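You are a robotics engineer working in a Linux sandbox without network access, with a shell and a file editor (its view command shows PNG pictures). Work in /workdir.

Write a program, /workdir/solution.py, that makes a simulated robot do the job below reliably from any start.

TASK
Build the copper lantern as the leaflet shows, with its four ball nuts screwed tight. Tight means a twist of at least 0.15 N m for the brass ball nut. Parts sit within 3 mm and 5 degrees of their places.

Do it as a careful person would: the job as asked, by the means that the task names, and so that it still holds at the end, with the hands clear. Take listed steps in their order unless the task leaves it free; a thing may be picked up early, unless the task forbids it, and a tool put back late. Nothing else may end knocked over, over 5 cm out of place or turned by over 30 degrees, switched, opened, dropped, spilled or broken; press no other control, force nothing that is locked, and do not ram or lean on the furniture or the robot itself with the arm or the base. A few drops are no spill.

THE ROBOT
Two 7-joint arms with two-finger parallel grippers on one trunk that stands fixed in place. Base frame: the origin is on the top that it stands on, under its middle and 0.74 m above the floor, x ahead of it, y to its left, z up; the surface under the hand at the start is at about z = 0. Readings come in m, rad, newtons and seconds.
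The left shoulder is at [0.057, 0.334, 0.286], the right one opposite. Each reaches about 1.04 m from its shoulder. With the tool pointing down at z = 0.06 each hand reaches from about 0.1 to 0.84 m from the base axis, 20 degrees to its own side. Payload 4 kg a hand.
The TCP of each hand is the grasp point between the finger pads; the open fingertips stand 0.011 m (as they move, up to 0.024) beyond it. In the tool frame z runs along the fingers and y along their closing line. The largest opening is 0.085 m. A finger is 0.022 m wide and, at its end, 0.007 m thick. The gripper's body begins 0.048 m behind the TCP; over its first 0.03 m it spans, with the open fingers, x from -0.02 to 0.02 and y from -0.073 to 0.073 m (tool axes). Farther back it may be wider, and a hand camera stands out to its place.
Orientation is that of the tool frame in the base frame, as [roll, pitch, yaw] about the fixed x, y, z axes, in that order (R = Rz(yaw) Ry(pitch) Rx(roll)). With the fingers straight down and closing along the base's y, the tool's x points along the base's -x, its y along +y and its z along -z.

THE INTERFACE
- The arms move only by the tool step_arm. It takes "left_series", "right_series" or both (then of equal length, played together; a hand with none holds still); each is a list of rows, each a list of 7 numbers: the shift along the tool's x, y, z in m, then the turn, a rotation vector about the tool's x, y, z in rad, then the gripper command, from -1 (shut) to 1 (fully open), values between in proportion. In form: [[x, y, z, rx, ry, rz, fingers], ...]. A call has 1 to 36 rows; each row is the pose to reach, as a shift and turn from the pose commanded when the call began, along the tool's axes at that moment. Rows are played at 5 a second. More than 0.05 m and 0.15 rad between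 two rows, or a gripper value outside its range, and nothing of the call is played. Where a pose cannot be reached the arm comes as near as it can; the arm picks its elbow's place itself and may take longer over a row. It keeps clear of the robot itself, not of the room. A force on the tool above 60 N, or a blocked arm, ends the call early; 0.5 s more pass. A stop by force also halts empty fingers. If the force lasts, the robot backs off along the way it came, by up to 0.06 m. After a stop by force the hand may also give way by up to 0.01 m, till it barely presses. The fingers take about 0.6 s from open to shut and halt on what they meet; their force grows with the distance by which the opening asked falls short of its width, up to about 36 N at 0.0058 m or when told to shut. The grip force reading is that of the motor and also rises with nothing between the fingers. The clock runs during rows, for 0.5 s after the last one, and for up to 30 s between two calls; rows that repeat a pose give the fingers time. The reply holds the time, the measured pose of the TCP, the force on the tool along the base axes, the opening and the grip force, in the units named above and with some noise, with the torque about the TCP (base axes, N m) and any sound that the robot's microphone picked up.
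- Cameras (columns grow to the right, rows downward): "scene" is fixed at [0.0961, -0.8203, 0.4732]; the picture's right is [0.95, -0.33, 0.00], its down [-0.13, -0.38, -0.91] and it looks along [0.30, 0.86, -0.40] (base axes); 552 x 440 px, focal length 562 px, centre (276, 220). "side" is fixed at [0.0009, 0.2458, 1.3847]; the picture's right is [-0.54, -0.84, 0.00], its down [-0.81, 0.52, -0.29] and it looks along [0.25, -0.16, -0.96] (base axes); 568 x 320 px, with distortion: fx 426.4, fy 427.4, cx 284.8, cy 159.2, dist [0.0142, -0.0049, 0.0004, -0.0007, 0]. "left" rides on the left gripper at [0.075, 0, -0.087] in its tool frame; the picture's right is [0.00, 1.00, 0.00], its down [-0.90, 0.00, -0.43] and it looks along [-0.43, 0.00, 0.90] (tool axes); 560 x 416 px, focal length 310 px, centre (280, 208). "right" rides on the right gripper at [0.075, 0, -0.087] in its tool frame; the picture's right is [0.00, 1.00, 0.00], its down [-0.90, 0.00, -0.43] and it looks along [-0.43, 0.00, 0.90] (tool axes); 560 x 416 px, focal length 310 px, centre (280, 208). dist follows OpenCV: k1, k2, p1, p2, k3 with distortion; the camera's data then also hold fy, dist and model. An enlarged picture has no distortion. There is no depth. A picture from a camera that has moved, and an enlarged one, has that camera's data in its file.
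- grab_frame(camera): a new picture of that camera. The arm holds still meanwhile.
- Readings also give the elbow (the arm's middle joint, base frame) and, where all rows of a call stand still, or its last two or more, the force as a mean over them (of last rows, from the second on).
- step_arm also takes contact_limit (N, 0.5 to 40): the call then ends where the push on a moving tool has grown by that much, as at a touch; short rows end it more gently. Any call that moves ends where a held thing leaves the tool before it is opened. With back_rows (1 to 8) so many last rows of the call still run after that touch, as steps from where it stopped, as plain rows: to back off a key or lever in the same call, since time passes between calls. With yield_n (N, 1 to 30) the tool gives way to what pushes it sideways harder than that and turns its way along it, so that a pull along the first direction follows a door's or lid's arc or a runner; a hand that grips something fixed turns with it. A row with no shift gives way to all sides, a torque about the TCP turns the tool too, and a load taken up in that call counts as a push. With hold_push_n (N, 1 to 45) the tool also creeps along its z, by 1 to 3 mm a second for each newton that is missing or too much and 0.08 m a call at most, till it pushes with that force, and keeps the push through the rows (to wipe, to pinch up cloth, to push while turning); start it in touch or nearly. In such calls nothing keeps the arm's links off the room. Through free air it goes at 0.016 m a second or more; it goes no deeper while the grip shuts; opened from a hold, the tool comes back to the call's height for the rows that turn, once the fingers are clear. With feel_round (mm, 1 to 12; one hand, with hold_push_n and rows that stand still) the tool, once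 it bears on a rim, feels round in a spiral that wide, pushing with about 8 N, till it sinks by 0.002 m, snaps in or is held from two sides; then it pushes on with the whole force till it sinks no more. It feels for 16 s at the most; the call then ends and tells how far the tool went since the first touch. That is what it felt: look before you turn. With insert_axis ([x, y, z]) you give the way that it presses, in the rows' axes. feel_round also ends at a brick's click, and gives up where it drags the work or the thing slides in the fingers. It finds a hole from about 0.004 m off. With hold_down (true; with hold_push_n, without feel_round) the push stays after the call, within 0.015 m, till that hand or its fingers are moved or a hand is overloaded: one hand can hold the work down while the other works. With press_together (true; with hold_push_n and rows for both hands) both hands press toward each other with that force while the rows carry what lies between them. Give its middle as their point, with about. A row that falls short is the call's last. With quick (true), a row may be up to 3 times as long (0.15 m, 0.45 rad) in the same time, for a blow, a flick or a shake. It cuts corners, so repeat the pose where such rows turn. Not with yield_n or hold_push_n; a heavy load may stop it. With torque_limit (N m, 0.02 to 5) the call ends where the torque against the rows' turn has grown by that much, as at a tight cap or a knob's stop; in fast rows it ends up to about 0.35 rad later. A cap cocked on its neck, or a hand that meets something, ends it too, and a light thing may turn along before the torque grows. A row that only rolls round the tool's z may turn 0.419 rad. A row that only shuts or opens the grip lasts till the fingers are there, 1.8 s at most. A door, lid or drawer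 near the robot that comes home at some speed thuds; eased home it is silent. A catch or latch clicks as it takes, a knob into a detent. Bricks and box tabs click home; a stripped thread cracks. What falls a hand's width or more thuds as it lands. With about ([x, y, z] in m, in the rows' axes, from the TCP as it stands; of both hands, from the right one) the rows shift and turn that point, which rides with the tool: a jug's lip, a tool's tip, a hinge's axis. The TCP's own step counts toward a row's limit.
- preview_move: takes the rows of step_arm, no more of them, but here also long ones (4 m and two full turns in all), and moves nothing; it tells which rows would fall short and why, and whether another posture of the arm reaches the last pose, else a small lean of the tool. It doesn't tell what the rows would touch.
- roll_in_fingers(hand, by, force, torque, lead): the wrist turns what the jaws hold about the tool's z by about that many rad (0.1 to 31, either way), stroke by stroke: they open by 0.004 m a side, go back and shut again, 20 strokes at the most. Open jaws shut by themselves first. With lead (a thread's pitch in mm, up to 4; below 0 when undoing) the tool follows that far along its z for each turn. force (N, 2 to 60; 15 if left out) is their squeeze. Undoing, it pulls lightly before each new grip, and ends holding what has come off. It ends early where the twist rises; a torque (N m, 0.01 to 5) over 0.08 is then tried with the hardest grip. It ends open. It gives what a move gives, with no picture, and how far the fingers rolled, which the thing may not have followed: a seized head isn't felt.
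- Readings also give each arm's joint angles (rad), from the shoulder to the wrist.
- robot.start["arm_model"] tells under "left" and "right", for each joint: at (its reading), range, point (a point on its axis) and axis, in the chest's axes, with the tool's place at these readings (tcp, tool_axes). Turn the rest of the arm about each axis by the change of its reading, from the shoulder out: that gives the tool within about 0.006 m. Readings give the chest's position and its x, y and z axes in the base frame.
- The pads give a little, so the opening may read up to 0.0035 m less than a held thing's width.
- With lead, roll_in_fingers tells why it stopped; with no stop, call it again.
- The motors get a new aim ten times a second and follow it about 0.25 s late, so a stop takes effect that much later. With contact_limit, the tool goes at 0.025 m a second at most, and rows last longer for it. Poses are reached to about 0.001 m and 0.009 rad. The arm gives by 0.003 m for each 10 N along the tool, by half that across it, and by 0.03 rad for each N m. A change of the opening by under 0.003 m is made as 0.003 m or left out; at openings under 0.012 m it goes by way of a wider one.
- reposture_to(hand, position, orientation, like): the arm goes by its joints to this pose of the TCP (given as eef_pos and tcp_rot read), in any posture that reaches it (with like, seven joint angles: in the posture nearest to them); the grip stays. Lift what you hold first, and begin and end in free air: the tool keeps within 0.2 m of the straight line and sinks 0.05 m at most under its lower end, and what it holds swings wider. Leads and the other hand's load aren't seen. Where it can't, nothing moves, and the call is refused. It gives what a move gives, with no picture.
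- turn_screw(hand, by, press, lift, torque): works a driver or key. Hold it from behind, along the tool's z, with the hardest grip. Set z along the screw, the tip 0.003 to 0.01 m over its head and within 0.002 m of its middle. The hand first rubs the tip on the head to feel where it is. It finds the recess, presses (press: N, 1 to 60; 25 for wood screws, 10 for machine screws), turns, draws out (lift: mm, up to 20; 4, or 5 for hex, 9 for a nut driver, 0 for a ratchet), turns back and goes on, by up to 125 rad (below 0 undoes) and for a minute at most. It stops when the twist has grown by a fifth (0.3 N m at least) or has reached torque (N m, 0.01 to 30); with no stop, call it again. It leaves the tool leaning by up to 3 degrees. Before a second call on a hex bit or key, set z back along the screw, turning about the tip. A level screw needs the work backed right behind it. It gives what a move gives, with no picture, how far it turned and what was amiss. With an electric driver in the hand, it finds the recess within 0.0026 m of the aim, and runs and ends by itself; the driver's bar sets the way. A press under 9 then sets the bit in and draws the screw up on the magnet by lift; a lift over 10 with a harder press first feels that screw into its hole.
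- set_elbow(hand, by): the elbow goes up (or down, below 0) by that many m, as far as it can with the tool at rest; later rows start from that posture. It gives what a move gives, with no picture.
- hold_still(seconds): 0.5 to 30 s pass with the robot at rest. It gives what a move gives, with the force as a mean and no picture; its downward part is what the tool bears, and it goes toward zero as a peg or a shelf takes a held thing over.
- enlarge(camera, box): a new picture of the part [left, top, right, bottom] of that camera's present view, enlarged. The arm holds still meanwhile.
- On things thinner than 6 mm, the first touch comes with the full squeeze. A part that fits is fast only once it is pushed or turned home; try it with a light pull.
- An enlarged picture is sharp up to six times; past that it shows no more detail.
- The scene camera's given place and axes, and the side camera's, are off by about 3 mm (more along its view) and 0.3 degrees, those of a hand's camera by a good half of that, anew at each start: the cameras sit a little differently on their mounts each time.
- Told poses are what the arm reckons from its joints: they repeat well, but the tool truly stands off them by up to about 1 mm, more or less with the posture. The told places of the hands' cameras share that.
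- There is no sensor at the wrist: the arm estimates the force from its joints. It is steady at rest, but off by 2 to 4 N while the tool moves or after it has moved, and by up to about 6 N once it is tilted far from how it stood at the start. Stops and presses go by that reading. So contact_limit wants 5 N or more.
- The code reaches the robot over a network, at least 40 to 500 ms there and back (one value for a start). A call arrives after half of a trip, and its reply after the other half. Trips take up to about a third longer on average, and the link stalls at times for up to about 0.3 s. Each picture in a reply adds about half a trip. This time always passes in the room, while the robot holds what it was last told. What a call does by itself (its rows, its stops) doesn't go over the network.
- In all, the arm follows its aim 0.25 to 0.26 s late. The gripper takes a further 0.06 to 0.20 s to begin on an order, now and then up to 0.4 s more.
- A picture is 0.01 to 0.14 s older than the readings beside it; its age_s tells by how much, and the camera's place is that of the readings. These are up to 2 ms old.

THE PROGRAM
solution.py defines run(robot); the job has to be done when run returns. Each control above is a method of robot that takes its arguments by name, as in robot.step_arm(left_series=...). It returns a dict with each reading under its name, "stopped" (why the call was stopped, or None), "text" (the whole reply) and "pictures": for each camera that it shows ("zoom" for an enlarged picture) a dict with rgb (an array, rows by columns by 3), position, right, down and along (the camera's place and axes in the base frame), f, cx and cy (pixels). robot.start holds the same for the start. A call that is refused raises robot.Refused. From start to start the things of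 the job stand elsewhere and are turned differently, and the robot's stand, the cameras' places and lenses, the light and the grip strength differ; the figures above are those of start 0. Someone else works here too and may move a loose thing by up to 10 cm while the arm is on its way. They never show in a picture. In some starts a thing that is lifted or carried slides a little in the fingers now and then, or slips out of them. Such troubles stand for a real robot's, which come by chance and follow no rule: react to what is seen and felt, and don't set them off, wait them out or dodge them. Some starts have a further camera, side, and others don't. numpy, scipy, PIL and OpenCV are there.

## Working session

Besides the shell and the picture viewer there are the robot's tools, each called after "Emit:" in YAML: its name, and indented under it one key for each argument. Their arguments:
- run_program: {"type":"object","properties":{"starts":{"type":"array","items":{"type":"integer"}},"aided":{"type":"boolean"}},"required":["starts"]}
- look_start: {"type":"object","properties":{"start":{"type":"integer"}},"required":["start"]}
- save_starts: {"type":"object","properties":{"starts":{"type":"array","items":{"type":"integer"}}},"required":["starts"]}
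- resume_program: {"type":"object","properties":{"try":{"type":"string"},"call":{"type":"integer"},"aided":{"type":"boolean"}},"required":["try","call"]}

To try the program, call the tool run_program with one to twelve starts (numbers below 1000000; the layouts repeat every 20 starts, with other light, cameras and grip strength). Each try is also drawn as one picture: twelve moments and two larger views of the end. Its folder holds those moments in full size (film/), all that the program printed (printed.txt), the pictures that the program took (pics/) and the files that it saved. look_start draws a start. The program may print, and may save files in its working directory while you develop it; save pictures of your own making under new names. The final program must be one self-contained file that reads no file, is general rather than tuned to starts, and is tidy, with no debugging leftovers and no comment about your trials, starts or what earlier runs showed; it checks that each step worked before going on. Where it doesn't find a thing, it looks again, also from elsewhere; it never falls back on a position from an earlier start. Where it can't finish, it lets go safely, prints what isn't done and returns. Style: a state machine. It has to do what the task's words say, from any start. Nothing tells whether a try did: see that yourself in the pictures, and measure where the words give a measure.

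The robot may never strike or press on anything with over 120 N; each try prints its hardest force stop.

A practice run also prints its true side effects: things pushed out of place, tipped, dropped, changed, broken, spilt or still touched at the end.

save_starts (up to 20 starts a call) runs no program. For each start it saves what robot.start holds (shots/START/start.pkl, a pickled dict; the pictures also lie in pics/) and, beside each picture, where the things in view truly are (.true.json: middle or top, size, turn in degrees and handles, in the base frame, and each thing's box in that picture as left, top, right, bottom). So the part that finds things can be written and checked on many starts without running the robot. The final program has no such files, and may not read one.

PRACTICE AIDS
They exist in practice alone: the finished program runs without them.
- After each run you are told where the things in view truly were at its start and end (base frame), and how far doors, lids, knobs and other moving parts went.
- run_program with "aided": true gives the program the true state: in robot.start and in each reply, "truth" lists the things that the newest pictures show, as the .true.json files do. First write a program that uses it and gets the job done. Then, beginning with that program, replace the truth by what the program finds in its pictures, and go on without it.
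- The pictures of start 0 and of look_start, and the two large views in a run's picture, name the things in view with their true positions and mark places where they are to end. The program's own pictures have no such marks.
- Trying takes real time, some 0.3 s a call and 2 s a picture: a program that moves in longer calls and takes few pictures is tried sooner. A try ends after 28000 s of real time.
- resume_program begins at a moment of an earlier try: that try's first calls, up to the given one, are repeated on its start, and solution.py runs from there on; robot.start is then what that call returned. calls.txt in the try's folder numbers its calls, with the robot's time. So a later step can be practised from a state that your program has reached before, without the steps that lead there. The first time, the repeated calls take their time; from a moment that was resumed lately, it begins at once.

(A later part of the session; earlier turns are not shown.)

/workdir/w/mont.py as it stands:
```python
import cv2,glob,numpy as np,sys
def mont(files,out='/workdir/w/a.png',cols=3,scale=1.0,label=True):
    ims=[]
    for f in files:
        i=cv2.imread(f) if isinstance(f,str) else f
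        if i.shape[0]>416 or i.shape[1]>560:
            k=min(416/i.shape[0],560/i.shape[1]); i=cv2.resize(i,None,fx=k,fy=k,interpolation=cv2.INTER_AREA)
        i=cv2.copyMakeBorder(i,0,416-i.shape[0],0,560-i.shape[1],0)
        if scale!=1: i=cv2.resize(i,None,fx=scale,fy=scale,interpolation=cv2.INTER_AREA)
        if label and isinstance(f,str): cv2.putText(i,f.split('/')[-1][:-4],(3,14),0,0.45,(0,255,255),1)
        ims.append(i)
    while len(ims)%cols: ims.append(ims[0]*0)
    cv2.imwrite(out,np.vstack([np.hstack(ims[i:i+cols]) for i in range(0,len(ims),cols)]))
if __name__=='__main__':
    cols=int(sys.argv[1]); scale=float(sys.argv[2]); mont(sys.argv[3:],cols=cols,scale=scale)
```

```bash
cd /workdir && ls -la . src w runs && cat src/a_geometry.py src/b_models.py
```

```text
.:
total 40
drwxr-xr-x  8 agent agent 4096 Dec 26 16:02 .
drwxr-xr-x 22 root  root  4096 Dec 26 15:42 ..
drwxr-xr-x  2 agent agent 4096 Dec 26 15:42 pics
drwxr-xr-x 10 agent agent 4096 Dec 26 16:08 runs
drwxr-xr-x 22 agent agent 4096 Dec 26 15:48 shots
-rw-r--r--  1 agent agent 4494 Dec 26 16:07 solution.py
drwxr-xr-x  2 agent agent 4096 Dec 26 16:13 src
drwxr-xr-x  3 agent agent 4096 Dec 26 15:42 start0
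drwxr-xr-x  2 agent agent 4096 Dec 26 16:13 w

runs:
total 40
drwxr-xr-x 10 agent agent 4096 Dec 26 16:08 .
drwxr-xr-x  8 agent agent 4096 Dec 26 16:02 ..
drwxr-xr-x  4 agent agent 4096 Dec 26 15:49 002_start1
drwxr-xr-x  4 agent agent 4096 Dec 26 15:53 003_start0
drwxr-xr-x  4 agent agent 4096 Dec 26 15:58 004_start0
drwxr-xr-x  4 agent agent 4096 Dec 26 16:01 005_start0
drwxr-xr-x  4 agent agent 4096 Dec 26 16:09 006_start1
drwxr-xr-x  4 agent agent 4096 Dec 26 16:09 006_start11
drwxr-xr-x  4 agent agent 4096 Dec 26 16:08 006_start14
drwxr-xr-x  4 agent agent 4096 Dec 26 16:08 006_start3

src:
total 40
drwxr-xr-x 2 agent agent  4096 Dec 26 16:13 .
drwxr-xr-x 8 agent agent  4096 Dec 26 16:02 ..
-rw-r--r-- 1 agent agent  1696 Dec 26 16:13 a_geometry.py
-rw-r--r-- 1 agent agent  8978 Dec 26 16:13 b_models.py
-rw-r--r-- 1 agent agent 14489 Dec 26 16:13 c_vision.py

w:
total 19268
drwxr-xr-x 2 agent agent    4096 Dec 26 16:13 .
drwxr-xr-x 8 agent agent    4096 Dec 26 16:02 ..
-rw-r--r-- 1 agent agent 1017976 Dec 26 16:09 a.png
-rw-r--r-- 1 agent agent    1804 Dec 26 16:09 col.py
-rw-r--r-- 1 agent agent     750 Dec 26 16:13 dev.py
-rw-r--r-- 1 agent agent     176 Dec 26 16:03 eyeR.npy
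-rw-r--r-- 1 agent agent    3238 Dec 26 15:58 lib0.py
-rw-r--r-- 1 agent agent    2033 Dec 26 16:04 m2.py
-rw-r--r-- 1 agent agent    4391 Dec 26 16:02 measure.py
-rw-r--r-- 1 agent agent     878 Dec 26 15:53 mont.py
-rw-r--r-- 1 agent agent     375 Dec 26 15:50 sheet.py
-rw-r--r-- 1 agent agent 3758707 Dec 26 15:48 sheet0.png
-rw-r--r-- 1 agent agent 3796069 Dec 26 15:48 sheet1.png
-rw-r--r-- 1 agent agent 3740654 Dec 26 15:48 sheet2.png
-rw-r--r-- 1 agent agent 3609758 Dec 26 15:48 sheet3.png
-rw-r--r-- 1 agent agent 3742582 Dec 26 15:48 sheet4.png
-rw-r--r-- 1 agent agent    2852 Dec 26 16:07 survey_prog.py
-rw-r--r-- 1 agent agent     734 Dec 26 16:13 t_det.py
"""Builds the copper lantern with two arms, guided by the hand cameras."""
import enum
import functools
import itertools

import cv2
import numpy as np
from scipy import ndimage
from scipy.optimize import least_squares
from scipy.spatial import ConvexHull
from scipy.spatial.transform import Rotation

MM = 0.001
UP = np.array([0.0, 0.0, 1.0])
QUARTERS = [k * np.pi / 2 for k in range(4)]


class Trouble(Exception):
    """A step did not work out; the state machine decides how to go on."""


# ---------------------------------------------------------------- poses (4 x 4)

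def pose(position=(0, 0, 0), turn=(0, 0, 0)):
    T = np.eye(4)
    T[:3, :3] = Rotation.from_rotvec(np.array(turn, float)).as_matrix()
    T[:3, 3] = position
    return T


def upright(x=0.0, y=0.0, z=0.0, yaw=0.0):
    return pose((x, y, z), (0, 0, yaw))


def inv(T):
    out = np.eye(4)
    out[:3, :3] = T[:3, :3].T
    out[:3, 3] = -T[:3, :3].T @ T[:3, 3]
    return out


def apply(T, points):
    return np.asarray(points, float) @ T[:3, :3].T + T[:3, 3]


def shifted(T, by):
    out = T.copy()
    out[:3, 3] += by
    return out


def raised(T, by):
    return shifted(T, UP * by)


def turn_of(T):
    return Rotation.from_matrix(T[:3, :3]).as_rotvec()


def yaw_of(T):
    return np.arctan2(T[1, 0] - T[0, 1], T[0, 0] + T[1, 1])


def tilt_of(T):
    return np.arccos(np.clip(T[2, 2], -1, 1))


def wrap(angle, period=2 * np.pi):
    return (angle + period / 2) % period - period / 2


def norm(v):
    return np.linalg.norm(v, axis=-1)


def unit(v):
    return v / np.maximum(norm(v), 1e-12)[..., None]


def apart(A, B):
    """Level distance between two poses."""
    return norm(A[:2, 3] - B[:2, 3])


# ---------------------------------------------------------------- models (drawn in mm)

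class Solid:
    """A convex body, for clearances and for what hides what."""

    def __init__(self, corners):
        self.corners = np.array(corners, float) * MM
        hull = ConvexHull(self.corners)
        planes = np.unique(hull.equations.round(6), axis=0)
        self.normals, self.offsets = planes[:, :3], planes[:, 3]
        self.triangles = self.corners[hull.simplices]

    def gap(self, points):
        """Distance of points from the body (never too large), below 0 inside."""
        return (points @ self.normals.T + self.offsets).max(axis=-1)

    def hides(self, eye, points, grown):
        """Which points the body, grown by a margin, hides from the eye."""
        start = self.normals @ eye + self.offsets - grown
        slope = (points - eye) @ self.normals.T
        cross = -start / np.where(np.abs(slope) < 1e-9, 1e-9, slope)
        enter = np.where(slope < -1e-9, cross, 0).max(axis=1)
        leave = np.where(slope < -1e-9, 1, cross).min(axis=1)
        return enter < np.minimum(leave, 1)

    def skin(self, spacing):
        points = []
        for a, b, c in self.triangles:
            n = int(max(norm(b - a), norm(c - a), norm(c - b)) / spacing) + 1
            i, j = np.triu_indices(n + 1)
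            points.append(a + np.outer(i / n, b - a) + np.outer((j - i) / n, c - a))
        points = np.vstack(points)
        return points[np.unique((points / spacing).round(), axis=0, return_index=True)[1]]


def block(half_x, half_y, low, high, at=(0, 0)):
    return Solid([(at[0] + x, at[1] + y, z)
                  for x in (-half_x, half_x) for y in (-half_y, half_y) for z in (low, high)])


def drum(radius, low, high, at=(0, 0), top_at=None):
    angles = np.arange(16) * np.pi / 8
    return Solid([(x + radius * np.cos(a), y + radius * np.sin(a), z)
                  for a in angles for z, (x, y) in ((low, at), (high, top_at or at))])


# An edge is a row per sample: point, tangent and, for the outline of a round body, its radius.

def line(a, b, count, radius=0.0):
    a, b = np.array(a, float), np.array(b, float)
    points = a + np.outer((np.arange(count) + 0.5) / count, b - a)
    return np.c_[points * MM, np.tile(unit(b - a), (count, 1)), np.full(count, radius * MM)]


def ring(radius, z, count, at=(0, 0)):
    a = (np.arange(count) + 0.5) * 2 * np.pi / count
    points = np.c_[at[0] + radius * np.cos(a), at[1] + radius * np.sin(a), np.full(count, z)]
    return np.c_[points * MM, -np.sin(a), np.cos(a), np.zeros((count, 2))]


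def rectangle(half_x, half_y, z, counts, at=(0, 0)):
    x, y = at
    return np.vstack(
        [line((x - half_x, y + s * half_y, z), (x + half_x, y + s * half_y, z), counts[0]) for s in (-1, 1)]
        + [line((x + s * half_x, y - half_y, z), (x + s * half_x, y + half_y, z), counts[1]) for s in (-1, 1)])


def tube(radius, low, high, count, at=(0, 0)):
    return np.vstack([line((*at, low), (*at, high), count, s * radius) for s in (-1, 1)])


def dome(radius, z, count):
    edge = ring(0, z, count)
    edge[:, 6] = radius * MM
    return edge


def round_spots(radius, z, count=4):
    return ring(radius, z, count)[:, :3]


class Shape:
    """Outline, bodies and colour of one kind of thing. Its origin is the middle of its foot.

    `bold` edges show from afar and `fine` ones only from near by. `period` is the turn about z
    after which it looks the same (0 if round). `spots` are points that show its `colour`.
    """

    def __init__(self, name, bold, fine, solids, period=0.0, colour=None, spots=None, heights=(0,)):
        self.name, self.solids, self.period = name, solids, period
        self.bold, self.edges = np.vstack(bold), np.vstack(bold + fine)
        self.colour, self.spots = colour, spots
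        self.heights = [h * MM for h in heights]
        self.corners = np.vstack([s.corners for s in solids])
        self.radius = norm(self.corners[:, :2]).max()
        self.height = self.corners[:, 2].max()
        self.middle = UP * self.height / 2


RODS = [(52, 52), (-52, 52), (-52, -52), (52, -52)]
ROD_TIPS = [edge for at in RODS for edge in (ring(2, 145, 12, at), tube(3, 135.5, 143, 5, at))]

BASE = Shape(
    "lantern base",
    [rectangle(68, 68, 25, (10, 10)), ring(19.5, 25, 12)]
    + [rectangle(43.1, 3.5, 25, (6, 1), (0, s)) for s in (-52, 52)]
    + [rectangle(3.5, 43.1, 25, (1, 6), (s, 0)) for s in (-52, 52)],
    [rectangle(68, 68, 25, (16, 16)), rectangle(68, 68, 0, (8, 8)), ring(19.5, 25, 28)]
    + [rectangle(43.1, 3.5, 25, (8, 2), (0, s)) for s in (-52, 52)]
    + [rectangle(3.5, 43.1, 25, (2, 8), (s, 0)) for s in (-52, 52)]
    + [tube(2.8, 32, 132, 12, at) for at in RODS] + ROD_TIPS,
    [block(68, 68, 0, 25)] + [drum(3, 25, 145, at) for at in RODS],
    np.pi / 2, "walnut", np.vstack([round_spots(26, 25), round_spots(42, 25, 6)]))

HOLDER = Shape(
    "candle holder",
    [ring(23.6, 36, 32)],
    [ring(23.6, 36, 28), ring(21.25, 36, 48), ring(23.6, 25, 40), ring(18.3, 6, 40), ring(18.3, 0, 40)],
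    [drum(23.6, 25, 36), drum(18.3, 0, 6), drum(6, 6, 25)],
    0, "copper", round_spots(15, 33, 6))

TEA_LIGHT = Shape(
    "tea light",
    [ring(19, 19, 32)], [ring(19, 19, 48), ring(19, 0, 40), tube(19, 3, 16, 4)], [drum(19, 0, 19)],
    0, "white", round_spots(12, 19, 6))

POST = Shape(
    "post",
    [ring(7.5, 100, 12), ring(4, 100, 8), tube(7.2, 10, 90, 6)],
    [ring(7.5, 100, 32), ring(4.1, 100, 20), tube(7.2, 6, 94, 20), ring(7.5, 0, 40)],
    [drum(7.4, 0, 100)],
    0, "metal", np.array([(0, 0, z * MM) for z in (30, 50, 70, 85)]), heights=(10,))

PANE = Shape(
    "pane",
    [rectangle(41.9, 2.3, 110, (10, 1))]
    + [line((x, y, 20), (x, y, 106), 3) for x in (-41.9, 41.9) for y in (-2.3, 2.3)],
    [rectangle(41.9, 2.3, 110, (14, 6)), rectangle(41.9, 2.3, 0, (4, 6))]
    + [line((x, y, 3), (x, y, 107), 14) for x in (-41.9, 41.9) for y in (-2.3, 2.3)],
    [block(41.9, 2.3, 0, 110)],
    np.pi, "metal", np.array([(0, 0, z * MM) for z in (40, 60, 80, 100)]), heights=(6,))

FRAME = Shape(
    "top frame",
    [rectangle(66, 66, 10, (10, 10)), rectangle(37.1, 37.1, 10, (6, 6))] + [ring(4.5, 10, 4, at) for at in RODS],
    [rectangle(66, 66, 10, (22, 22)), rectangle(37.1, 37.1, 10, (14, 14)), rectangle(66, 66, 0, (10, 10))]
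    + [ring(4.9, 10, 12, at) for at in RODS],
    [block(66, 15, 0, 10, (0, s)) for s in (-51, 51)] + [block(15, 66, 0, 10, (s, 0)) for s in (-51, 51)],
    np.pi / 2, "walnut", round_spots(58, 10, 8), heights=(12,))

NUT = Shape(
    "ball nut",
    [ring(12.8, 14, 24)], [ring(12.8, 14, 56), ring(12.8, 0, 48), tube(12.9, 2, 12, 4), dome(9, 14, 32)],
    [drum(12.7, 0, 14), drum(6.3, 14, 20.3)],
    0, "brass", np.vstack([round_spots(5, 20, 3), round_spots(9.5, 14, 5)]), heights=(0, 10))

ROOF = Shape(
    "roof",
    [rectangle(39, 39, 6.5, (8, 8)), ring(6, 73, 6)]
    + [line((x, y, 7), (x / 5, y / 5, 46), 3) for x in (-39, 39) for y in (-39, 39)],
    [rectangle(39, 39, 6.5, (18, 18)), ring(6, 73, 24), tube(9, 57, 69, 6)],
    [Solid([(x, y, z) for x in (-39, 39) for y in (-39, 39) for z in (4, 6.5)] + [(0, 0, 55)]),
     drum(9, 55, 71), drum(6, 71, 73)],
    np.pi / 2, "copper", round_spots(30, 18, 8))

POST_RACK = Shape("post rack", [rectangle(52, 104.5, 10, (10, 18))], [], [block(52, 104.5, 0, 10)], np.pi)
PANE_RACK = Shape("pane rack", [rectangle(55, 100, 19, (10, 18))], [], [block(55, 100, 0, 19)], np.pi)

# The robot's own stand: two arm pedestals with their shoulders, and the camera mast.
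STAND = ([drum(49, 0, 220, (60, y)) for y in (-330, 330)] + [drum(62, 220, 340, (60, y)) for y in (-330, 330)]
         + [drum(59, 0, 85), block(98, 34, 83, 108, (-17, 0)), drum(23, 100, 800, (2, 0), (-180, 0))])


def fingertip_reach(opening):
    """How far the fingertips stand beyond the TCP; the fingers swing forward as they shut."""
    return np.sqrt(0.057 ** 2 - (opening / 2 - 0.006) ** 2) - 0.033


def finger_solids(opening):
    half, tip = opening / 2 / MM, fingertip_reach(opening) / MM
    elbow = 63 + 10 * half / 42.5
    pad = [(half, tip), (half + 7.5, tip), (half + 14, tip - 7), (half + 14, tip - 38), (half, tip - 38)]
    link = [(half, tip - 37), (half + 20, tip - 35), (half + 31, tip - 44), (elbow, -62), (elbow, -86), (4, -86)]
    return [Solid([(x, side * y, z) for x in (-width, width) for y, z in outline])
            for side in (-1, 1) for width, outline in ((11, pad), (20, link))]


HAND_BODY = [block(20, 42, -100, -48), drum(39, -180, -96), block(12, 16, -121, -79, (-43, 0)),
             block(18, 14, -119, -79, (83, 0)), block(17, 7, -128, -97, (52, 0)),
             block(25, 47, -168, -135, (59, 0)), drum(47, -360, -180)]


@functools.cache
def hand_skin(opening_mm):
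    """Points all over the hand and wrist, in the tool frame."""
    return np.vstack([s.skin(0.005) for s in finger_solids(opening_mm * MM)]
                     + [s.skin(0.009) for s in HAND_BODY[:-1]] + [HAND_BODY[-1].skin(0.02)])
```

```bash
cd /workdir && cat src/c_vision.py && cat w/survey_prog.py && cat w/dev.py && cat w/t_det.py
```

```text
# ---------------------------------------------------------------- vision

PICTURE = np.array([560, 416])
FOCAL = 310.0
CAMERA = pose((0.075, 0, -0.087), (0, -0.4445, 0)) @ pose(turn=(0, 0, np.pi / 2))   # in the tool frame


class Lens:
    """What has been learnt about one hand camera: its mounting error and its colour cast."""

    def __init__(self):
        self.error = np.eye(4)
        self.table_colours = []


class View:
    """One picture of a hand camera, with the hand's pose and opening at that moment."""

    def __init__(self, picture, lens, tool, opening):
        self.lens, self.tool, self.rgb = lens, tool, picture["rgb"]
        axes = np.column_stack([picture[k] for k in ("right", "down", "along")])
        self.told = pose(picture["position"], Rotation.from_matrix(axes).as_rotvec())
        self.f, self.centre = picture["f"], np.array([picture["cx"], picture["cy"]]) - 0.5
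        self.size = np.array(self.rgb.shape[1::-1])
        self.smooth = cv2.GaussianBlur(self.rgb.astype(np.float32), (0, 0), 0.8)
        self.fields = {}
        self.clear = np.zeros(self.rgb.shape[:2], np.uint8)
        self.clear[3:-3, 3:-3] = 1
        for solid in finger_solids(opening):
            corners = apply(inv(CAMERA), solid.corners)
            corners = corners[:, None] + np.array([(1, 1, 0), (1, -1, 0), (-1, 1, 0), (-1, -1, 0)]) * 2 * MM
            outline = cv2.convexHull(self.pixels(corners).reshape(-1, 2).astype(np.int32))
            cv2.fillConvexPoly(self.clear, outline, 0)

    @property
    def camera(self):
        return self.told @ self.lens.error

    def pixels(self, seen):
        """Pixels of points that are given in the camera's frame."""
        return seen[..., :2] / np.maximum(seen[..., 2:], 0.01) * self.f + self.centre

    def project(self, points):
        return self.pixels(apply(inv(self.camera), points))

    def scale(self, point):
        """Pixels per metre at a point."""
        return self.f / max(apply(inv(self.camera), point)[2], 0.03)

    def sample(self, layer, pixels):
        index = np.clip((pixels + 0.5).astype(np.int32), 0, self.size - 1)
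        return layer[index[..., 1], index[..., 0]]

    def shows(self, pixels):
        return self.sample(self.clear, pixels) > 0

    def tints(self):
        """Red, blue and lightness of each pixel, against the table's own."""
        red, green, blue = np.log(self.smooth + 4).transpose(2, 0, 1)
        tints = np.dstack([red - green, blue - green, green])
        greenish = (tints[..., 0] < 0.03) & (tints[..., 1] < 0) & (green > 4) & (self.clear > 0)
        if greenish.mean() > 0.2:
            self.lens.table_colours.append(np.median(tints[greenish], axis=0))
        if not self.lens.table_colours:
            return tints - np.median(tints[self.clear > 0], axis=0)
        return tints - np.median(self.lens.table_colours, axis=0)

    def colour(self, name):
        if name not in self.fields:
            red, blue, light = self.tints.transpose(2, 0, 1)
            glint = (light > 0.4) & (red > 0.05)
            self.fields[name] = {
                "table": (np.abs(red) < 0.08) & (np.abs(blue) < 0.09) & (light > -1.2) & (light < 0.45),
                "white": (light > 0.3) & (red < 0.2) & (blue > -0.07),
                "walnut": (red > 0.2) & (blue > -0.3) & (light < 0.4),
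                "copper": (red > 0.3) | glint,
                "brass": (blue < -0.25) & (red < 0.5) | glint,
                "metal": (red > 0.3) | (blue < -0.3) | glint}[name]
        return self.fields[name]

    def edge_field(self, blur):
        """Edge direction as a complex number of twice its angle, spread over `blur` pixels."""
        blur = round(max(blur, 0.7) * 2) / 2
        if blur not in self.fields:
            dx, dy = (cv2.Sobel(self.smooth, cv2.CV_32F, *d, scale=1 / 8) for d in ((1, 0), (0, 1)))
            power = (dx * dx + dy * dy).sum(axis=2)
            field = np.dstack([(dx * dx - dy * dy).sum(axis=2), 2 * (dx * dy).sum(axis=2)]) / (power + 30)[..., None]
            field = cv2.GaussianBlur(field, (0, 0), blur) * self.clear[..., None] * np.hypot(1, blur / 1.5)
            self.fields[blur] = field[..., 0] + 1j * field[..., 1]
        return self.fields[blur]

    def trace(self, edges, poses):
        """Pixels, unit normals and camera-frame points of model edges, for a stack of poses."""
        seen = inv(self.camera) @ poses
        points = edges[:, :3] @ seen[:, :3, :3].transpose(0, 2, 1) + seen[:, None, :3, 3]
        tangents = edges[:, 3:6] @ seen[:, :3, :3].transpose(0, 2, 1)
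        rounded = edges[:, 6] != 0
        if rounded.any():
            centre, axis, radius = points[:, rounded], tangents[:, rounded], edges[rounded, 6:]
            across = centre - axis * (centre * axis).sum(axis=-1, keepdims=True)
            sine = np.minimum(np.abs(radius) / np.maximum(norm(across), 1e-6)[..., None], 1)
            points[:, rounded] += (radius * np.sqrt(1 - sine ** 2) * unit(np.cross(axis, centre))
                                   - np.abs(radius) * sine * unit(across))
        along = unit(tangents[..., :2] * points[..., 2:] - points[..., :2] * tangents[..., 2:])
        return self.pixels(points), along[..., ::-1] * (1, -1), points

    def unhidden(self, points, bodies):
        """Which camera-frame points show; bodies are (solids, pose, margin)."""
        shown = self.shows(self.pixels(points))
        for solids, T, margin in bodies:
            to_body = inv(T) @ self.camera
            for solid in solids:
                shown[shown] = ~solid.hides(to_body[:3, 3], apply(to_body, points[shown]), margin)
        return shown

    def nearest_edges(self, pixels, normals, reach):
        """Distance in pixels along each normal to the likeliest edge, and whether there is one."""
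        steps = np.arange(-np.ceil(reach) - 1.5, np.ceil(reach) + 1.6, 0.5)
        profile = 0
        for aside in (-1.5, 0, 1.5):
            at = (pixels + normals[:, ::-1] * (aside, -aside))[:, None] + normals[:, None] * steps[:, None]
            profile += cv2.remap(self.smooth, at.astype(np.float32), None, cv2.INTER_CUBIC,
                                 borderMode=cv2.BORDER_REPLICATE) / 3
        slope = norm(profile[:, 2:] - profile[:, :-2])
        before, here, after, steps = slope[:, :-2], slope[:, 1:-1], slope[:, 2:], steps[2:-2]
        merit = ((here > before) & (here >= after) & (here > 2.5)) * np.sqrt(here) * np.exp(-(steps / reach) ** 2 * 1.5)
        best = np.arange(len(pixels)), merit.argmax(axis=1)
        bend = np.minimum(before[best] - 2 * here[best] + after[best], -1e-6)
        return steps[best[1]] + 0.25 * (before[best] - after[best]) / bend, merit[best] > 0


class Match:
    """A fitted pose, the share of its visible edges that the pictures confirm, and their number."""

    def __init__(self, T, share, count):
        self.T, self.share, self.count = T, share, count


def own_body(shape, T):
    return shape.solids, T, -0.4 * MM


def visible_edges(view, shape, edges, T, others):
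    return edges[view.unhidden(view.trace(edges, T[None])[2][0], [own_body(shape, T)] + others)]


def edge_scores(view, edges, poses, blur):
    """How well a picture's edges bear out each pose, and the share of the edges that is in view."""
    field = view.edge_field(blur * view.scale(poses[len(poses) // 2, :3, 3]))
    scores, shares = [], []
    for part in np.array_split(poses, len(poses) * len(edges) // 200000 + 1):
        pixels, normals, _ = view.trace(edges, part)
        shown = view.shows(pixels).mean(axis=1)
        agree = (view.sample(field, pixels) * (normals[..., 0] - 1j * normals[..., 1]) ** 2).real
        scores.append(agree.mean(axis=1) / np.maximum(shown, 0.6))
        shares.append(shown)
    return np.concatenate(scores), np.concatenate(shares)


def moved_about(pivot, moves, T):
    """T after each move (shift and turn, in the axes of the pivot)."""
    steps = np.tile(np.eye(4), (len(moves), 1, 1))
    steps[:, :3, :3] = Rotation.from_rotvec(moves[:, 3:]).as_matrix()
    steps[:, :3, 3] = moves[:, :3]
    return pivot @ steps @ (inv(pivot) @ T)


def fit(shape, start, views, doubt, others=(), pivot=None, first=None, reach=2 * MM, edges=None):
    """Pulls the model's edges onto the pictures' edges.

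    `start` is the expected pose and `doubt` its uncertainty (three shifts, three turns) about
    `pivot`. The search begins at the move `first` from there and looks `reach` far.
    """
    pivot = pose(start[:3, 3]) if pivot is None else pivot
    edges = shape.edges if edges is None else edges
    move = np.zeros(6) if first is None else np.array(first, float)
    probes, doubt = np.vstack([np.zeros(6), np.eye(6) * 1e-5]), np.array(doubt, float)
    for turn, width in enumerate((reach, reach * 0.7, reach * 0.4, 0.6 * MM, 0.5 * MM, 0.5 * MM)):
        T = moved_about(pivot, move[None], start)[0]
        if turn in (0, 3):
            shown = [(view, visible_edges(view, shape, edges, T, list(others))) for view in views]
            shown = [(view, rows) for view, rows in shown if len(rows) > 5]
            if not shown:
                return Match(T, 0.0, 0)
        slopes, misses, noise, spread, found = [], [], [], [], []
        for view, rows in shown:
            pixels, normals, points = view.trace(rows, moved_about(pivot, move + probes, start))
            scale = view.f / np.maximum(points[0, :, 2], 0.03)
            miss, hit = view.nearest_edges(pixels[0], normals[0], max(width * np.median(scale), 2.0))
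            slopes.append(((pixels[1:] - pixels[0]) * normals[0]).sum(axis=2).T / 1e-5)
            misses.append(miss)
            found.append(hit)
            noise.append(0.3 + 0.1 * MM * scale)
            spread.append(np.maximum(0.4 * width * scale, noise[-1]))
        slopes, misses, noise, spread, found = map(np.concatenate, (slopes, misses, noise, spread, found))
        step = np.zeros(6)
        for _ in range(4):
            weights = found / (1 + ((misses - slopes @ step) / spread) ** 2) / noise ** 2 * min(1, 40 / len(misses))
            step = np.linalg.solve((slopes.T * weights) @ slopes + np.diag(doubt ** -2.0),
                                   (slopes.T * weights) @ misses - move / doubt ** 2)
        move += step
    confirmed = found & (np.abs(misses - slopes @ step) < 2.2 * noise)
    return Match(moved_about(pivot, move[None], start)[0], confirmed.mean(), len(confirmed))


def peaks(points, scores, spacing, count):
    """Indices of the best scores whose points lie at least `spacing` apart."""
    scores, chosen = scores.copy(), []
    while len(chosen) < count and len(scores) and scores.max() > -np.inf:
        chosen.append(scores.argmax())
        scores[norm(points - points[chosen[-1]]) < spacing] = -np.inf
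    return chosen


def locate(shape, start, views, spans, doubt, others=(), pivot=None, step=1.0 * MM, edges=None):
    """Searches a grid of moves within `spans` of a pose, and fits the most promising ones."""
    pivot = pose(start[:3, 3]) if pivot is None else pivot
    edges = shape.edges if edges is None else edges
    lever = norm(apply(start, edges[:, :3]) - pivot[:3, 3]).max()
    steps = np.array([step] * 3 + [1.5 * step / lever] * 3)
    counts = np.round(np.array(spans) / steps).astype(int)
    grid = np.stack(np.meshgrid(*(np.arange(-n, n + 1) for n in counts)), axis=-1).reshape(-1, 6)
    poses, scores = moved_about(pivot, grid * steps, start), np.zeros(len(grid))
    for view in views:
        rows = visible_edges(view, shape, edges, start, list(others))
        if len(rows) > 5:
            scores += edge_scores(view, rows[::len(rows) // 120 + 1], poses, 0.6 * step)[0] * len(rows)
    matches = [fit(shape, start, views, doubt, others, pivot, grid[k] * steps, 1.3 * step, edges)
               for k in peaks(grid, scores, 1.9, 4)]
    return max(matches, key=lambda m: m.share * np.sqrt(m.count))


def resting_doubt(shape):
    """Uncertainty of a thing that stands on something level."""
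    return [0.02, 0.02, 1.0 * MM, 0.003, 0.003, 0.3 if shape.period else 1e-6]


def best_of(values, shown, needed):
    """Mean of the `needed` best values over the views (rows) that show the place."""
    return np.sort(np.where(shown, values, 0), axis=0)[-needed:].mean(axis=0)


def colour_share(view, shape, T, others=()):
    """Share of the shape's spots that have its colour; None where they don't show."""
    spots = apply(inv(view.camera) @ T, shape.spots)
    shown = view.unhidden(spots, list(others))
    if shown.mean() < 0.5:
        return None
    return view.sample(view.colour(shape.colour), view.pixels(spots[shown])).mean()


def detect(shape, views, cells, others=(), count=1):
    """Looks for upright things of a shape at the given cells of the table; the best come first."""
    needed, proposals = min(2, len(views)), []
    for z in shape.heights:
        places = np.c_[cells, np.full(len(cells), z)]
        votes = []
        for view in views:
            pixels = view.project(places[:, None] + shape.spots)
            votes.append((view.sample(view.colour(shape.colour), pixels) & view.shows(pixels)).mean(axis=1))
        places = places[best_of(np.array(votes), True, needed) > 0.7]
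        if not len(places):
            continue
        yaws = np.arange(0, shape.period, 4.5 * MM / shape.radius) if shape.period else [0]
        poses = np.tile([upright(yaw=a) for a in yaws], (len(places), 1, 1, 1))
        poses[..., :3, 3] = places[:, None]
        scores = np.zeros((len(views), *poses.shape[:2]))
        for k, view in enumerate(views):
            near = view.shows(view.project(places + UP * shape.bold[0, 2]))
            if near.any():
                scores[k, near] = edge_scores(view, shape.bold, poses[near].reshape(-1, 4, 4), 1.5 * MM)[0].reshape(
                    -1, len(yaws))
        scores = best_of(scores, True, needed)
        proposals += [poses[k, scores[k].argmax()] for k in peaks(places, scores.max(axis=1), 0.012, 2 * count + 5)]
    matches = []
    for T in proposals:
        good = [v for v in views if (colour_share(v, shape, T, others) or 0) > 0.5]
        good = sorted(good, key=lambda v: apart(v.camera, T))[:3]
        if len(good) >= needed:
            matches.append(fit(shape, T, good, resting_doubt(shape), others, reach=3 * MM))
    places = np.array([m.T[:3, 3] for m in matches])
    return [matches[k] for k in peaks(places, np.array([m.share for m in matches]), 0.02, count + 3)]

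import pickle, time
def tool_pose(position, yaw, lean=0.0):
    return pose(position, (0, 0, yaw)) @ pose(turn=(0, np.pi + lean, 0))
class Arm:
    def __init__(s,robot,side):
        s.robot=robot; s.side=side; s.sh=np.array([.057,.334 if side=='left' else -.334]); s.read(robot.start); s.aim=s.at.copy(); s.g=1.
    def read(s,r):
        s.r=r; s.at=pose(r[s.side+'_eef_pos'],Rotation.from_euler('xyz',r[s.side+'_tcp_rot']).as_rotvec())
    def play(s,path,**kw):
        while path:
            rows=[]; I=inv(s.aim)
            for T in path[:36]:
                D=I@T; rv=turn_of(D)
                if norm(rv)>3.0: break
                rows.append([*map(float,D[:3,3]),*map(float,rv),s.g])
            r=s.robot.step_arm(**{s.side+'_series':rows},**kw); s.read(r); s.aim=path[len(rows)-1]; path=path[len(rows):]
            if r['stopped'] or norm(s.at[:3,3]-s.aim[:3,3])>.003: print('SHORT',s.side,r['stopped'],s.aim[:3,3],s.at[:3,3],r['text'][-300:]); s.aim=s.at.copy(); return r
        return r
    def polar(s,T):
        d=T[:2,3]-s.sh; az=np.arctan2(d[1],d[0]); return np.array([norm(d),az,T[2,3],(np.arctan2(-T[0,1],T[1,1])-az)%(2*np.pi)])
    def travel(s,T):
        a,b=s.polar(s.aim),s.polar(T); d=b-a
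        n=int(np.ceil(max(norm([d[0],d[1]*max(a[0],b[0]),d[2]])/.045,abs(d[1]+d[3])/.14,1)))
        P=[a+d*k/n for k in range(1,n+1)]
        return s.play([tool_pose([s.sh[0]+r*np.cos(az),s.sh[1]+r*np.sin(az),z],az+ph) for r,az,z,ph in P])
def run(robot):
    L,R=Arm(robot,'left'),Arm(robot,'right'); out=[]
    for A in (L,R): A.travel(tool_pose([*A.at[:2,3],.38],0))
    print('phi',L.polar(L.aim),R.polar(R.aim),robot.start['left_joint angles'],robot.start['right_joint angles'])
    def post(A,T):
        sg=1 if A.side=='left' else -1; r,az,z,ph=A.polar(T); dz=z+.31-.286; D=np.hypot(r,dz)
        q4=np.arccos((D*D-.4208**2-.3143**2)/(2*.4208*.3143)); q2=np.arctan2(r,dz)-np.arctan2(.3143*np.sin(q4),.4208+.3143*np.cos(q4))
        q=[-sg*az,q2,0,q4,0,np.pi-q2-q4,sg*(np.pi-ph)]
        r=robot.reposture_to(hand=A.side,position=T[:3,3].tolist(),orientation=Rotation.from_matrix(T[:3,:3]).as_euler('xyz').tolist(),like=[float(x) for x in q]); A.read(r); A.aim=T
        print(np.round(q,2),r[A.side+'_joint angles'],r['clock'])
    order=[(L,1),(R,-1)] if L.at[1,3]+R.at[1,3]>0 else [(R,-1),(L,1)]
    for A,sg in order: post(A,tool_pose([.33,sg*.55,.38],sg*(np.pi/2+.2)))
    for A,sg,ys in ((L,1,[.39,.22,.05,-.12]),(R,-1,[.56,.39,.22,.05,-.12])):
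        for k,y in enumerate(ys):
            A.travel(tool_pose([(.42,.25)[(k+(sg>0))%2],sg*(y+.075),.38],sg*np.pi/2))
            out.append((A.side,robot.grab_frame(camera=A.side)['pictures'][A.side],A.at))
        if sg>0: A.travel(tool_pose([.33,sg*.55,.38],sg*(np.pi/2+.2)))
    pickle.dump(out,open('survey.pkl','wb'))
    print('end',time.strftime('%H:%M:%S'))
import sys,pickle,glob,json,time,os
sys.path.insert(0,'/workdir/w')
for _f in sorted(glob.glob('/workdir/src/[a-z]_*.py')): exec(compile(open(_f).read(),_f,'exec'))
from mont import mont
def truth(s):
    th={}
    for f in glob.glob(f'/workdir/shots/{s%20}/pics/*.true.json'):
        for t in json.load(open(f))['things']: th[(t['name'],tuple(t['centre']))]=t
    return list(th.values())
def draw(view,shape,T,others=(),im=None,col=(255,255,0),edges=None):
    im=view.rgb[...,::-1].copy() if im is None else im
    e=visible_edges(view,shape,shape.edges if edges is None else edges,T,list(others))
    if len(e):
        for u in view.trace(e,T[None])[0][0]: cv2.circle(im,tuple(np.round(u*16).astype(int)),12,col,-1,cv2.LINE_AA,4)
    return im
from dev import *
print(np.round(CAMERA,3))
cells=np.mgrid[-.08:.70:.003,-.8:.62:.003].reshape(2,-1).T
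for s in (1,3,11,14):
    V=pickle.load(open(f'/workdir/runs/006_start{s}/survey.pkl','rb')); lens={'left':Lens(),'right':Lens()}
    views=[View(p,lens[side],at,.085) for side,p,at in V]; tr=truth(s); print('==',s)
    for shape,key,n in ((BASE,'base',1),(FRAME,'frame',1),(ROOF,'roof',1),(HOLDER,'holder',1),(TEA_LIGHT,'tea',1),(POST,'post',4),(PANE,'pane',4),(NUT,'nut',4)):
        t=time.time(); M=detect(shape,views,cells,count=n); P=np.array([t['centre'][:2] for t in tr if key in t['name']])
        print('%-7s %.1fs'%(key,time.time()-t),' '.join('%.2f/%d(%.0f)'%(m.share,m.count,1e3*norm(P-m.T[:2,3]).min()) for m in M))
```

View /workdir/start0/pics/000_scene.png

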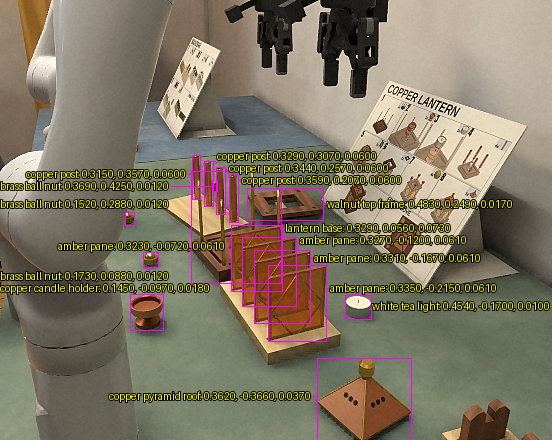

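```bash
cd /workdir && cat w/mont.py && ls runs/006_start1 runs/006_start1/pics | head -50 && cat runs/006_start1/printed.txt | head -30 && cat runs/006_start1/calls.txt | head -30; cat shots/0/pics/000_side.true.json | head -c 3000
```

```text
import cv2,glob,numpy as np,sys
def mont(files,out='/workdir/w/a.png',cols=3,scale=1.0,label=True):
    ims=[]
    for f in files:
        i=cv2.imread(f) if isinstance(f,str) else f
        if i.shape[0]>416 or i.shape[1]>560:
            k=min(416/i.shape[0],560/i.shape[1]); i=cv2.resize(i,None,fx=k,fy=k,interpolation=cv2.INTER_AREA)
        i=cv2.copyMakeBorder(i,0,416-i.shape[0],0,560-i.shape[1],0)
        if scale!=1: i=cv2.resize(i,None,fx=scale,fy=scale,interpolation=cv2.INTER_AREA)
        if label and isinstance(f,str): cv2.putText(i,f.split('/')[-1][:-4],(3,14),0,0.45,(0,255,255),1)
        ims.append(i)
    while len(ims)%cols: ims.append(ims[0]*0)
    cv2.imwrite(out,np.vstack([np.hstack(ims[i:i+cols]) for i in range(0,len(ims),cols)]))
if __name__=='__main__':
    cols=int(sys.argv[1]); scale=float(sys.argv[2]); mont(sys.argv[3:],cols=cols,scale=scale)
runs/006_start1:
calls.txt
film
film.png
pics
printed.txt
solution.py
survey.pkl

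runs/006_start1/pics:
000_left.json
000_left.png
000_right.json
000_right.png
000_scene.json
000_scene.png
000_side.json
000_side.png
008_left.json
008_left.png
010_left.json
010_left.png
013_left.json
013_left.png
015_left.json
015_left.png
019_right.json
019_right.png
021_right.json
021_right.png
024_right.json
024_right.png
026_right.json
026_right.png
029_right.json
029_right.png
phi [ 0.47203602 -0.57472333  0.38        0.57472333] [ 0.48297641 -0.31906608  0.38        0.31906608] [0.353, 0.398, -0.344, 1.248, 0.131, 1.517, 2.463] [0.185, 0.529, 0.846, 1.442, -0.398, 1.349, -2.461]
[-0.67  0.08  0.    1.54  0.    1.52  2.04] [-0.593, 0.082, 0.106, 1.539, -0.01, 1.524, 2.066] 16.6
[-0.67  0.08  0.    1.54  0.    1.52  2.04] [-0.559, 0.079, 0.145, 1.541, -0.012, 1.524, 2.077] 20.3
end 16:08:53
1 0.9 s step_arm
2 2.4 s step_arm
3 16.6 s reposture_to
4 20.3 s reposture_to
5 21.8 s step_arm
6 22.1 s grab_frame
7 25.4 s step_arm
8 25.7 s grab_frame
9 29.0 s step_arm
10 29.3 s grab_frame
11 32.3 s step_arm
12 32.7 s grab_frame
13 38.1 s step_arm
14 39.6 s step_arm
15 40.0 s grab_frame
16 42.4 s step_arm
17 42.8 s grab_frame
18 46.0 s step_arm
19 46.3 s grab_frame
20 49.5 s step_arm
21 49.9 s grab_frame
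22 52.2 s step_arm
23 52.5 s grab_frame
{"time_s": 0.0, "things": [{"name": "lantern base", "centre": [0.329, 0.056, 0.073], "size": [0.136, 0.136, 0.145], "yaw": 99.0, "tilt": 0, "foot_top_z": [0.0, 0.145], "box": [250, 134, 308, 198]}, {"name": "copper candle holder", "centre": [0.145, -0.097, 0.018], "size": [0.047, 0.047, 0.036], "yaw": -161.0, "tilt": 0, "foot_top_z": [0.0, 0.036], "box": [342, 182, 357, 197]}, {"name": "white tea light", "centre": [0.454, -0.17, 0.01], "size": [0.038, 0.038, 0.019], "yaw": -106.0, "tilt": 0, "foot_top_z": [0.0, 0.019], "box": [309, 101, 320, 113]}, {"name": "copper post", "centre": [0.315, 0.357, 0.06], "size": [0.015, 0.015, 0.1], "yaw": -74.0, "tilt": 0, "foot_top_z": [0.01, 0.11], "box": [193, 214, 205, 224]}, {"name": "amber pane", "centre": [0.323, -0.072, 0.061], "size": [0.084, 0.005, 0.11], "yaw": 5.0, "tilt": 0, "foot_top_z": [0.006, 0.116], "box": [304, 131, 323, 161]}, {"name": "copper post", "centre": [0.329, 0.307, 0.06], "size": [0.015, 0.015, 0.1], "yaw": -74.0, "tilt": 0, "foot_top_z": [0.01, 0.11], "box": [206, 201, 216, 212]}, {"name": "amber pane", "centre": [0.327, -0.12, 0.061], "size": [0.084, 0.005, 0.11], "yaw": 5.0, "tilt": 0, "foot_top_z": [0.006, 0.116], "box": [315, 122, 335, 152]}, {"name": "copper post", "centre": [0.344, 0.257, 0.06], "size": [0.015, 0.015, 0.1], "yaw": -74.0, "tilt": 0, "foot_top_z": [0.01, 0.11], "box": [218, 188, 227, 200]}, {"name": "amber pane", "centre": [0.331, -0.167, 0.061], "size": [0.084, 0.005, 0.11], "yaw": 5.0, "tilt": 0, "foot_top_z": [0.006, 0.116], "box": [326, 114, 347, 144]}, {"name": "copper post", "centre": [0.359, 0.207, 0.06], "size": [0.015, 0.015, 0.1], "yaw": -74.0, "tilt": 0, "foot_top_z": [0.01, 0.11], "box": [230, 176, 238, 188]}, {"name": "amber pane", "centre":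 [0.335, -0.215, 0.061], "size": [0.084, 0.005, 0.11], "yaw": 5.0, "tilt": 0, "foot_top_z": [0.006, 0.116], "box": [337, 105, 358, 136]}, {"name": "walnut top frame", "centre": [0.483, 0.249, 0.017], "size": [0.132, 0.132, 0.01], "yaw": -92.0, "tilt": 0, "foot_top_z": [0.012, 0.022], "box": [179, 136, 232, 188]}, {"name": "copper pyramid roof", "centre": [0.362, -0.366, 0.037], "size": [0.078, 0.078, 0.073], "yaw": -163.0, "tilt": 0, "foot_top_z": [0.0, 0.073], "box": [360, 86, 391, 114]}, {"name": "brass ball nut", "centre": [0.173, 0.088, 0.012], "size": [0.026, 0.026, 0.023], "yaw": 20.0, "tilt": 0, "foot_top_z": [0.0, 0.023], "box": [293, 209, 301, 218]}, {"name": "brass ball nut", "centre": [0.369, 0.425, 0.012], "size": [0.026, 0.026, 0.023], "yaw": -49.0, "tilt": 0, "foot_top_z": [0.0, 0.023], "box": [172, 214, 181, 223]}, {"name": "brass ball nut", "centre": [0.152, 0.288, 0.012], "size": [0.026, 0.026, 0.023], "yaw": -127.0, "tilt": 0, "foot_top_z": [0.0, 0.023], "box": [243, 249, 251, 258]}]}
```

```bash
cd /workdir && ls runs/005_start0/pics | grep png | tr '\n' ' '; echo; ls runs/004_start0/pics | grep png | tr '\n' ' '; echo; ls runs/003_start0/pics | grep png | tr '\n' ' '; python3 w/mont.py 4 0.7 $(ls runs/005_start0/pics/*.png | tail -n +5 | head -16)
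```

```text
000_left.png 000_right.png 000_scene.png 000_side.png 005_zoom.png 007_zoom.png 010_zoom.png 012_zoom.png 016_zoom.png 019_zoom.png 021_zoom.png 024_zoom.png 026_zoom.png 028_zoom.png 031_zoom.png 033_zoom.png 035_zoom.png 038_zoom.png 040_zoom.png 042_zoom.png 045_zoom.png 047_zoom.png 051_zoom.png 053_zoom.png 057_zoom.png 060_zoom.png 062_zoom.png 065_zoom.png 067_zoom.png 070_zoom.png 
000_left.png 000_right.png 000_scene.png 000_side.png 013_zoom.png 016_zoom.png 017_left.png 019_zoom.png 020_left.png 022_zoom.png 023_left.png 026_zoom.png 029_left.png 
000_left.png 000_right.png 000_scene.png 000_side.png 005_zoom.png 006_zoom.png 008_zoom.png 010_zoom.png 013_zoom.png 015_zoom.png 018_zoom.png 020_zoom.png 024_zoom.png 026_zoom.png 029_zoom.png 031_zoom.png 
```

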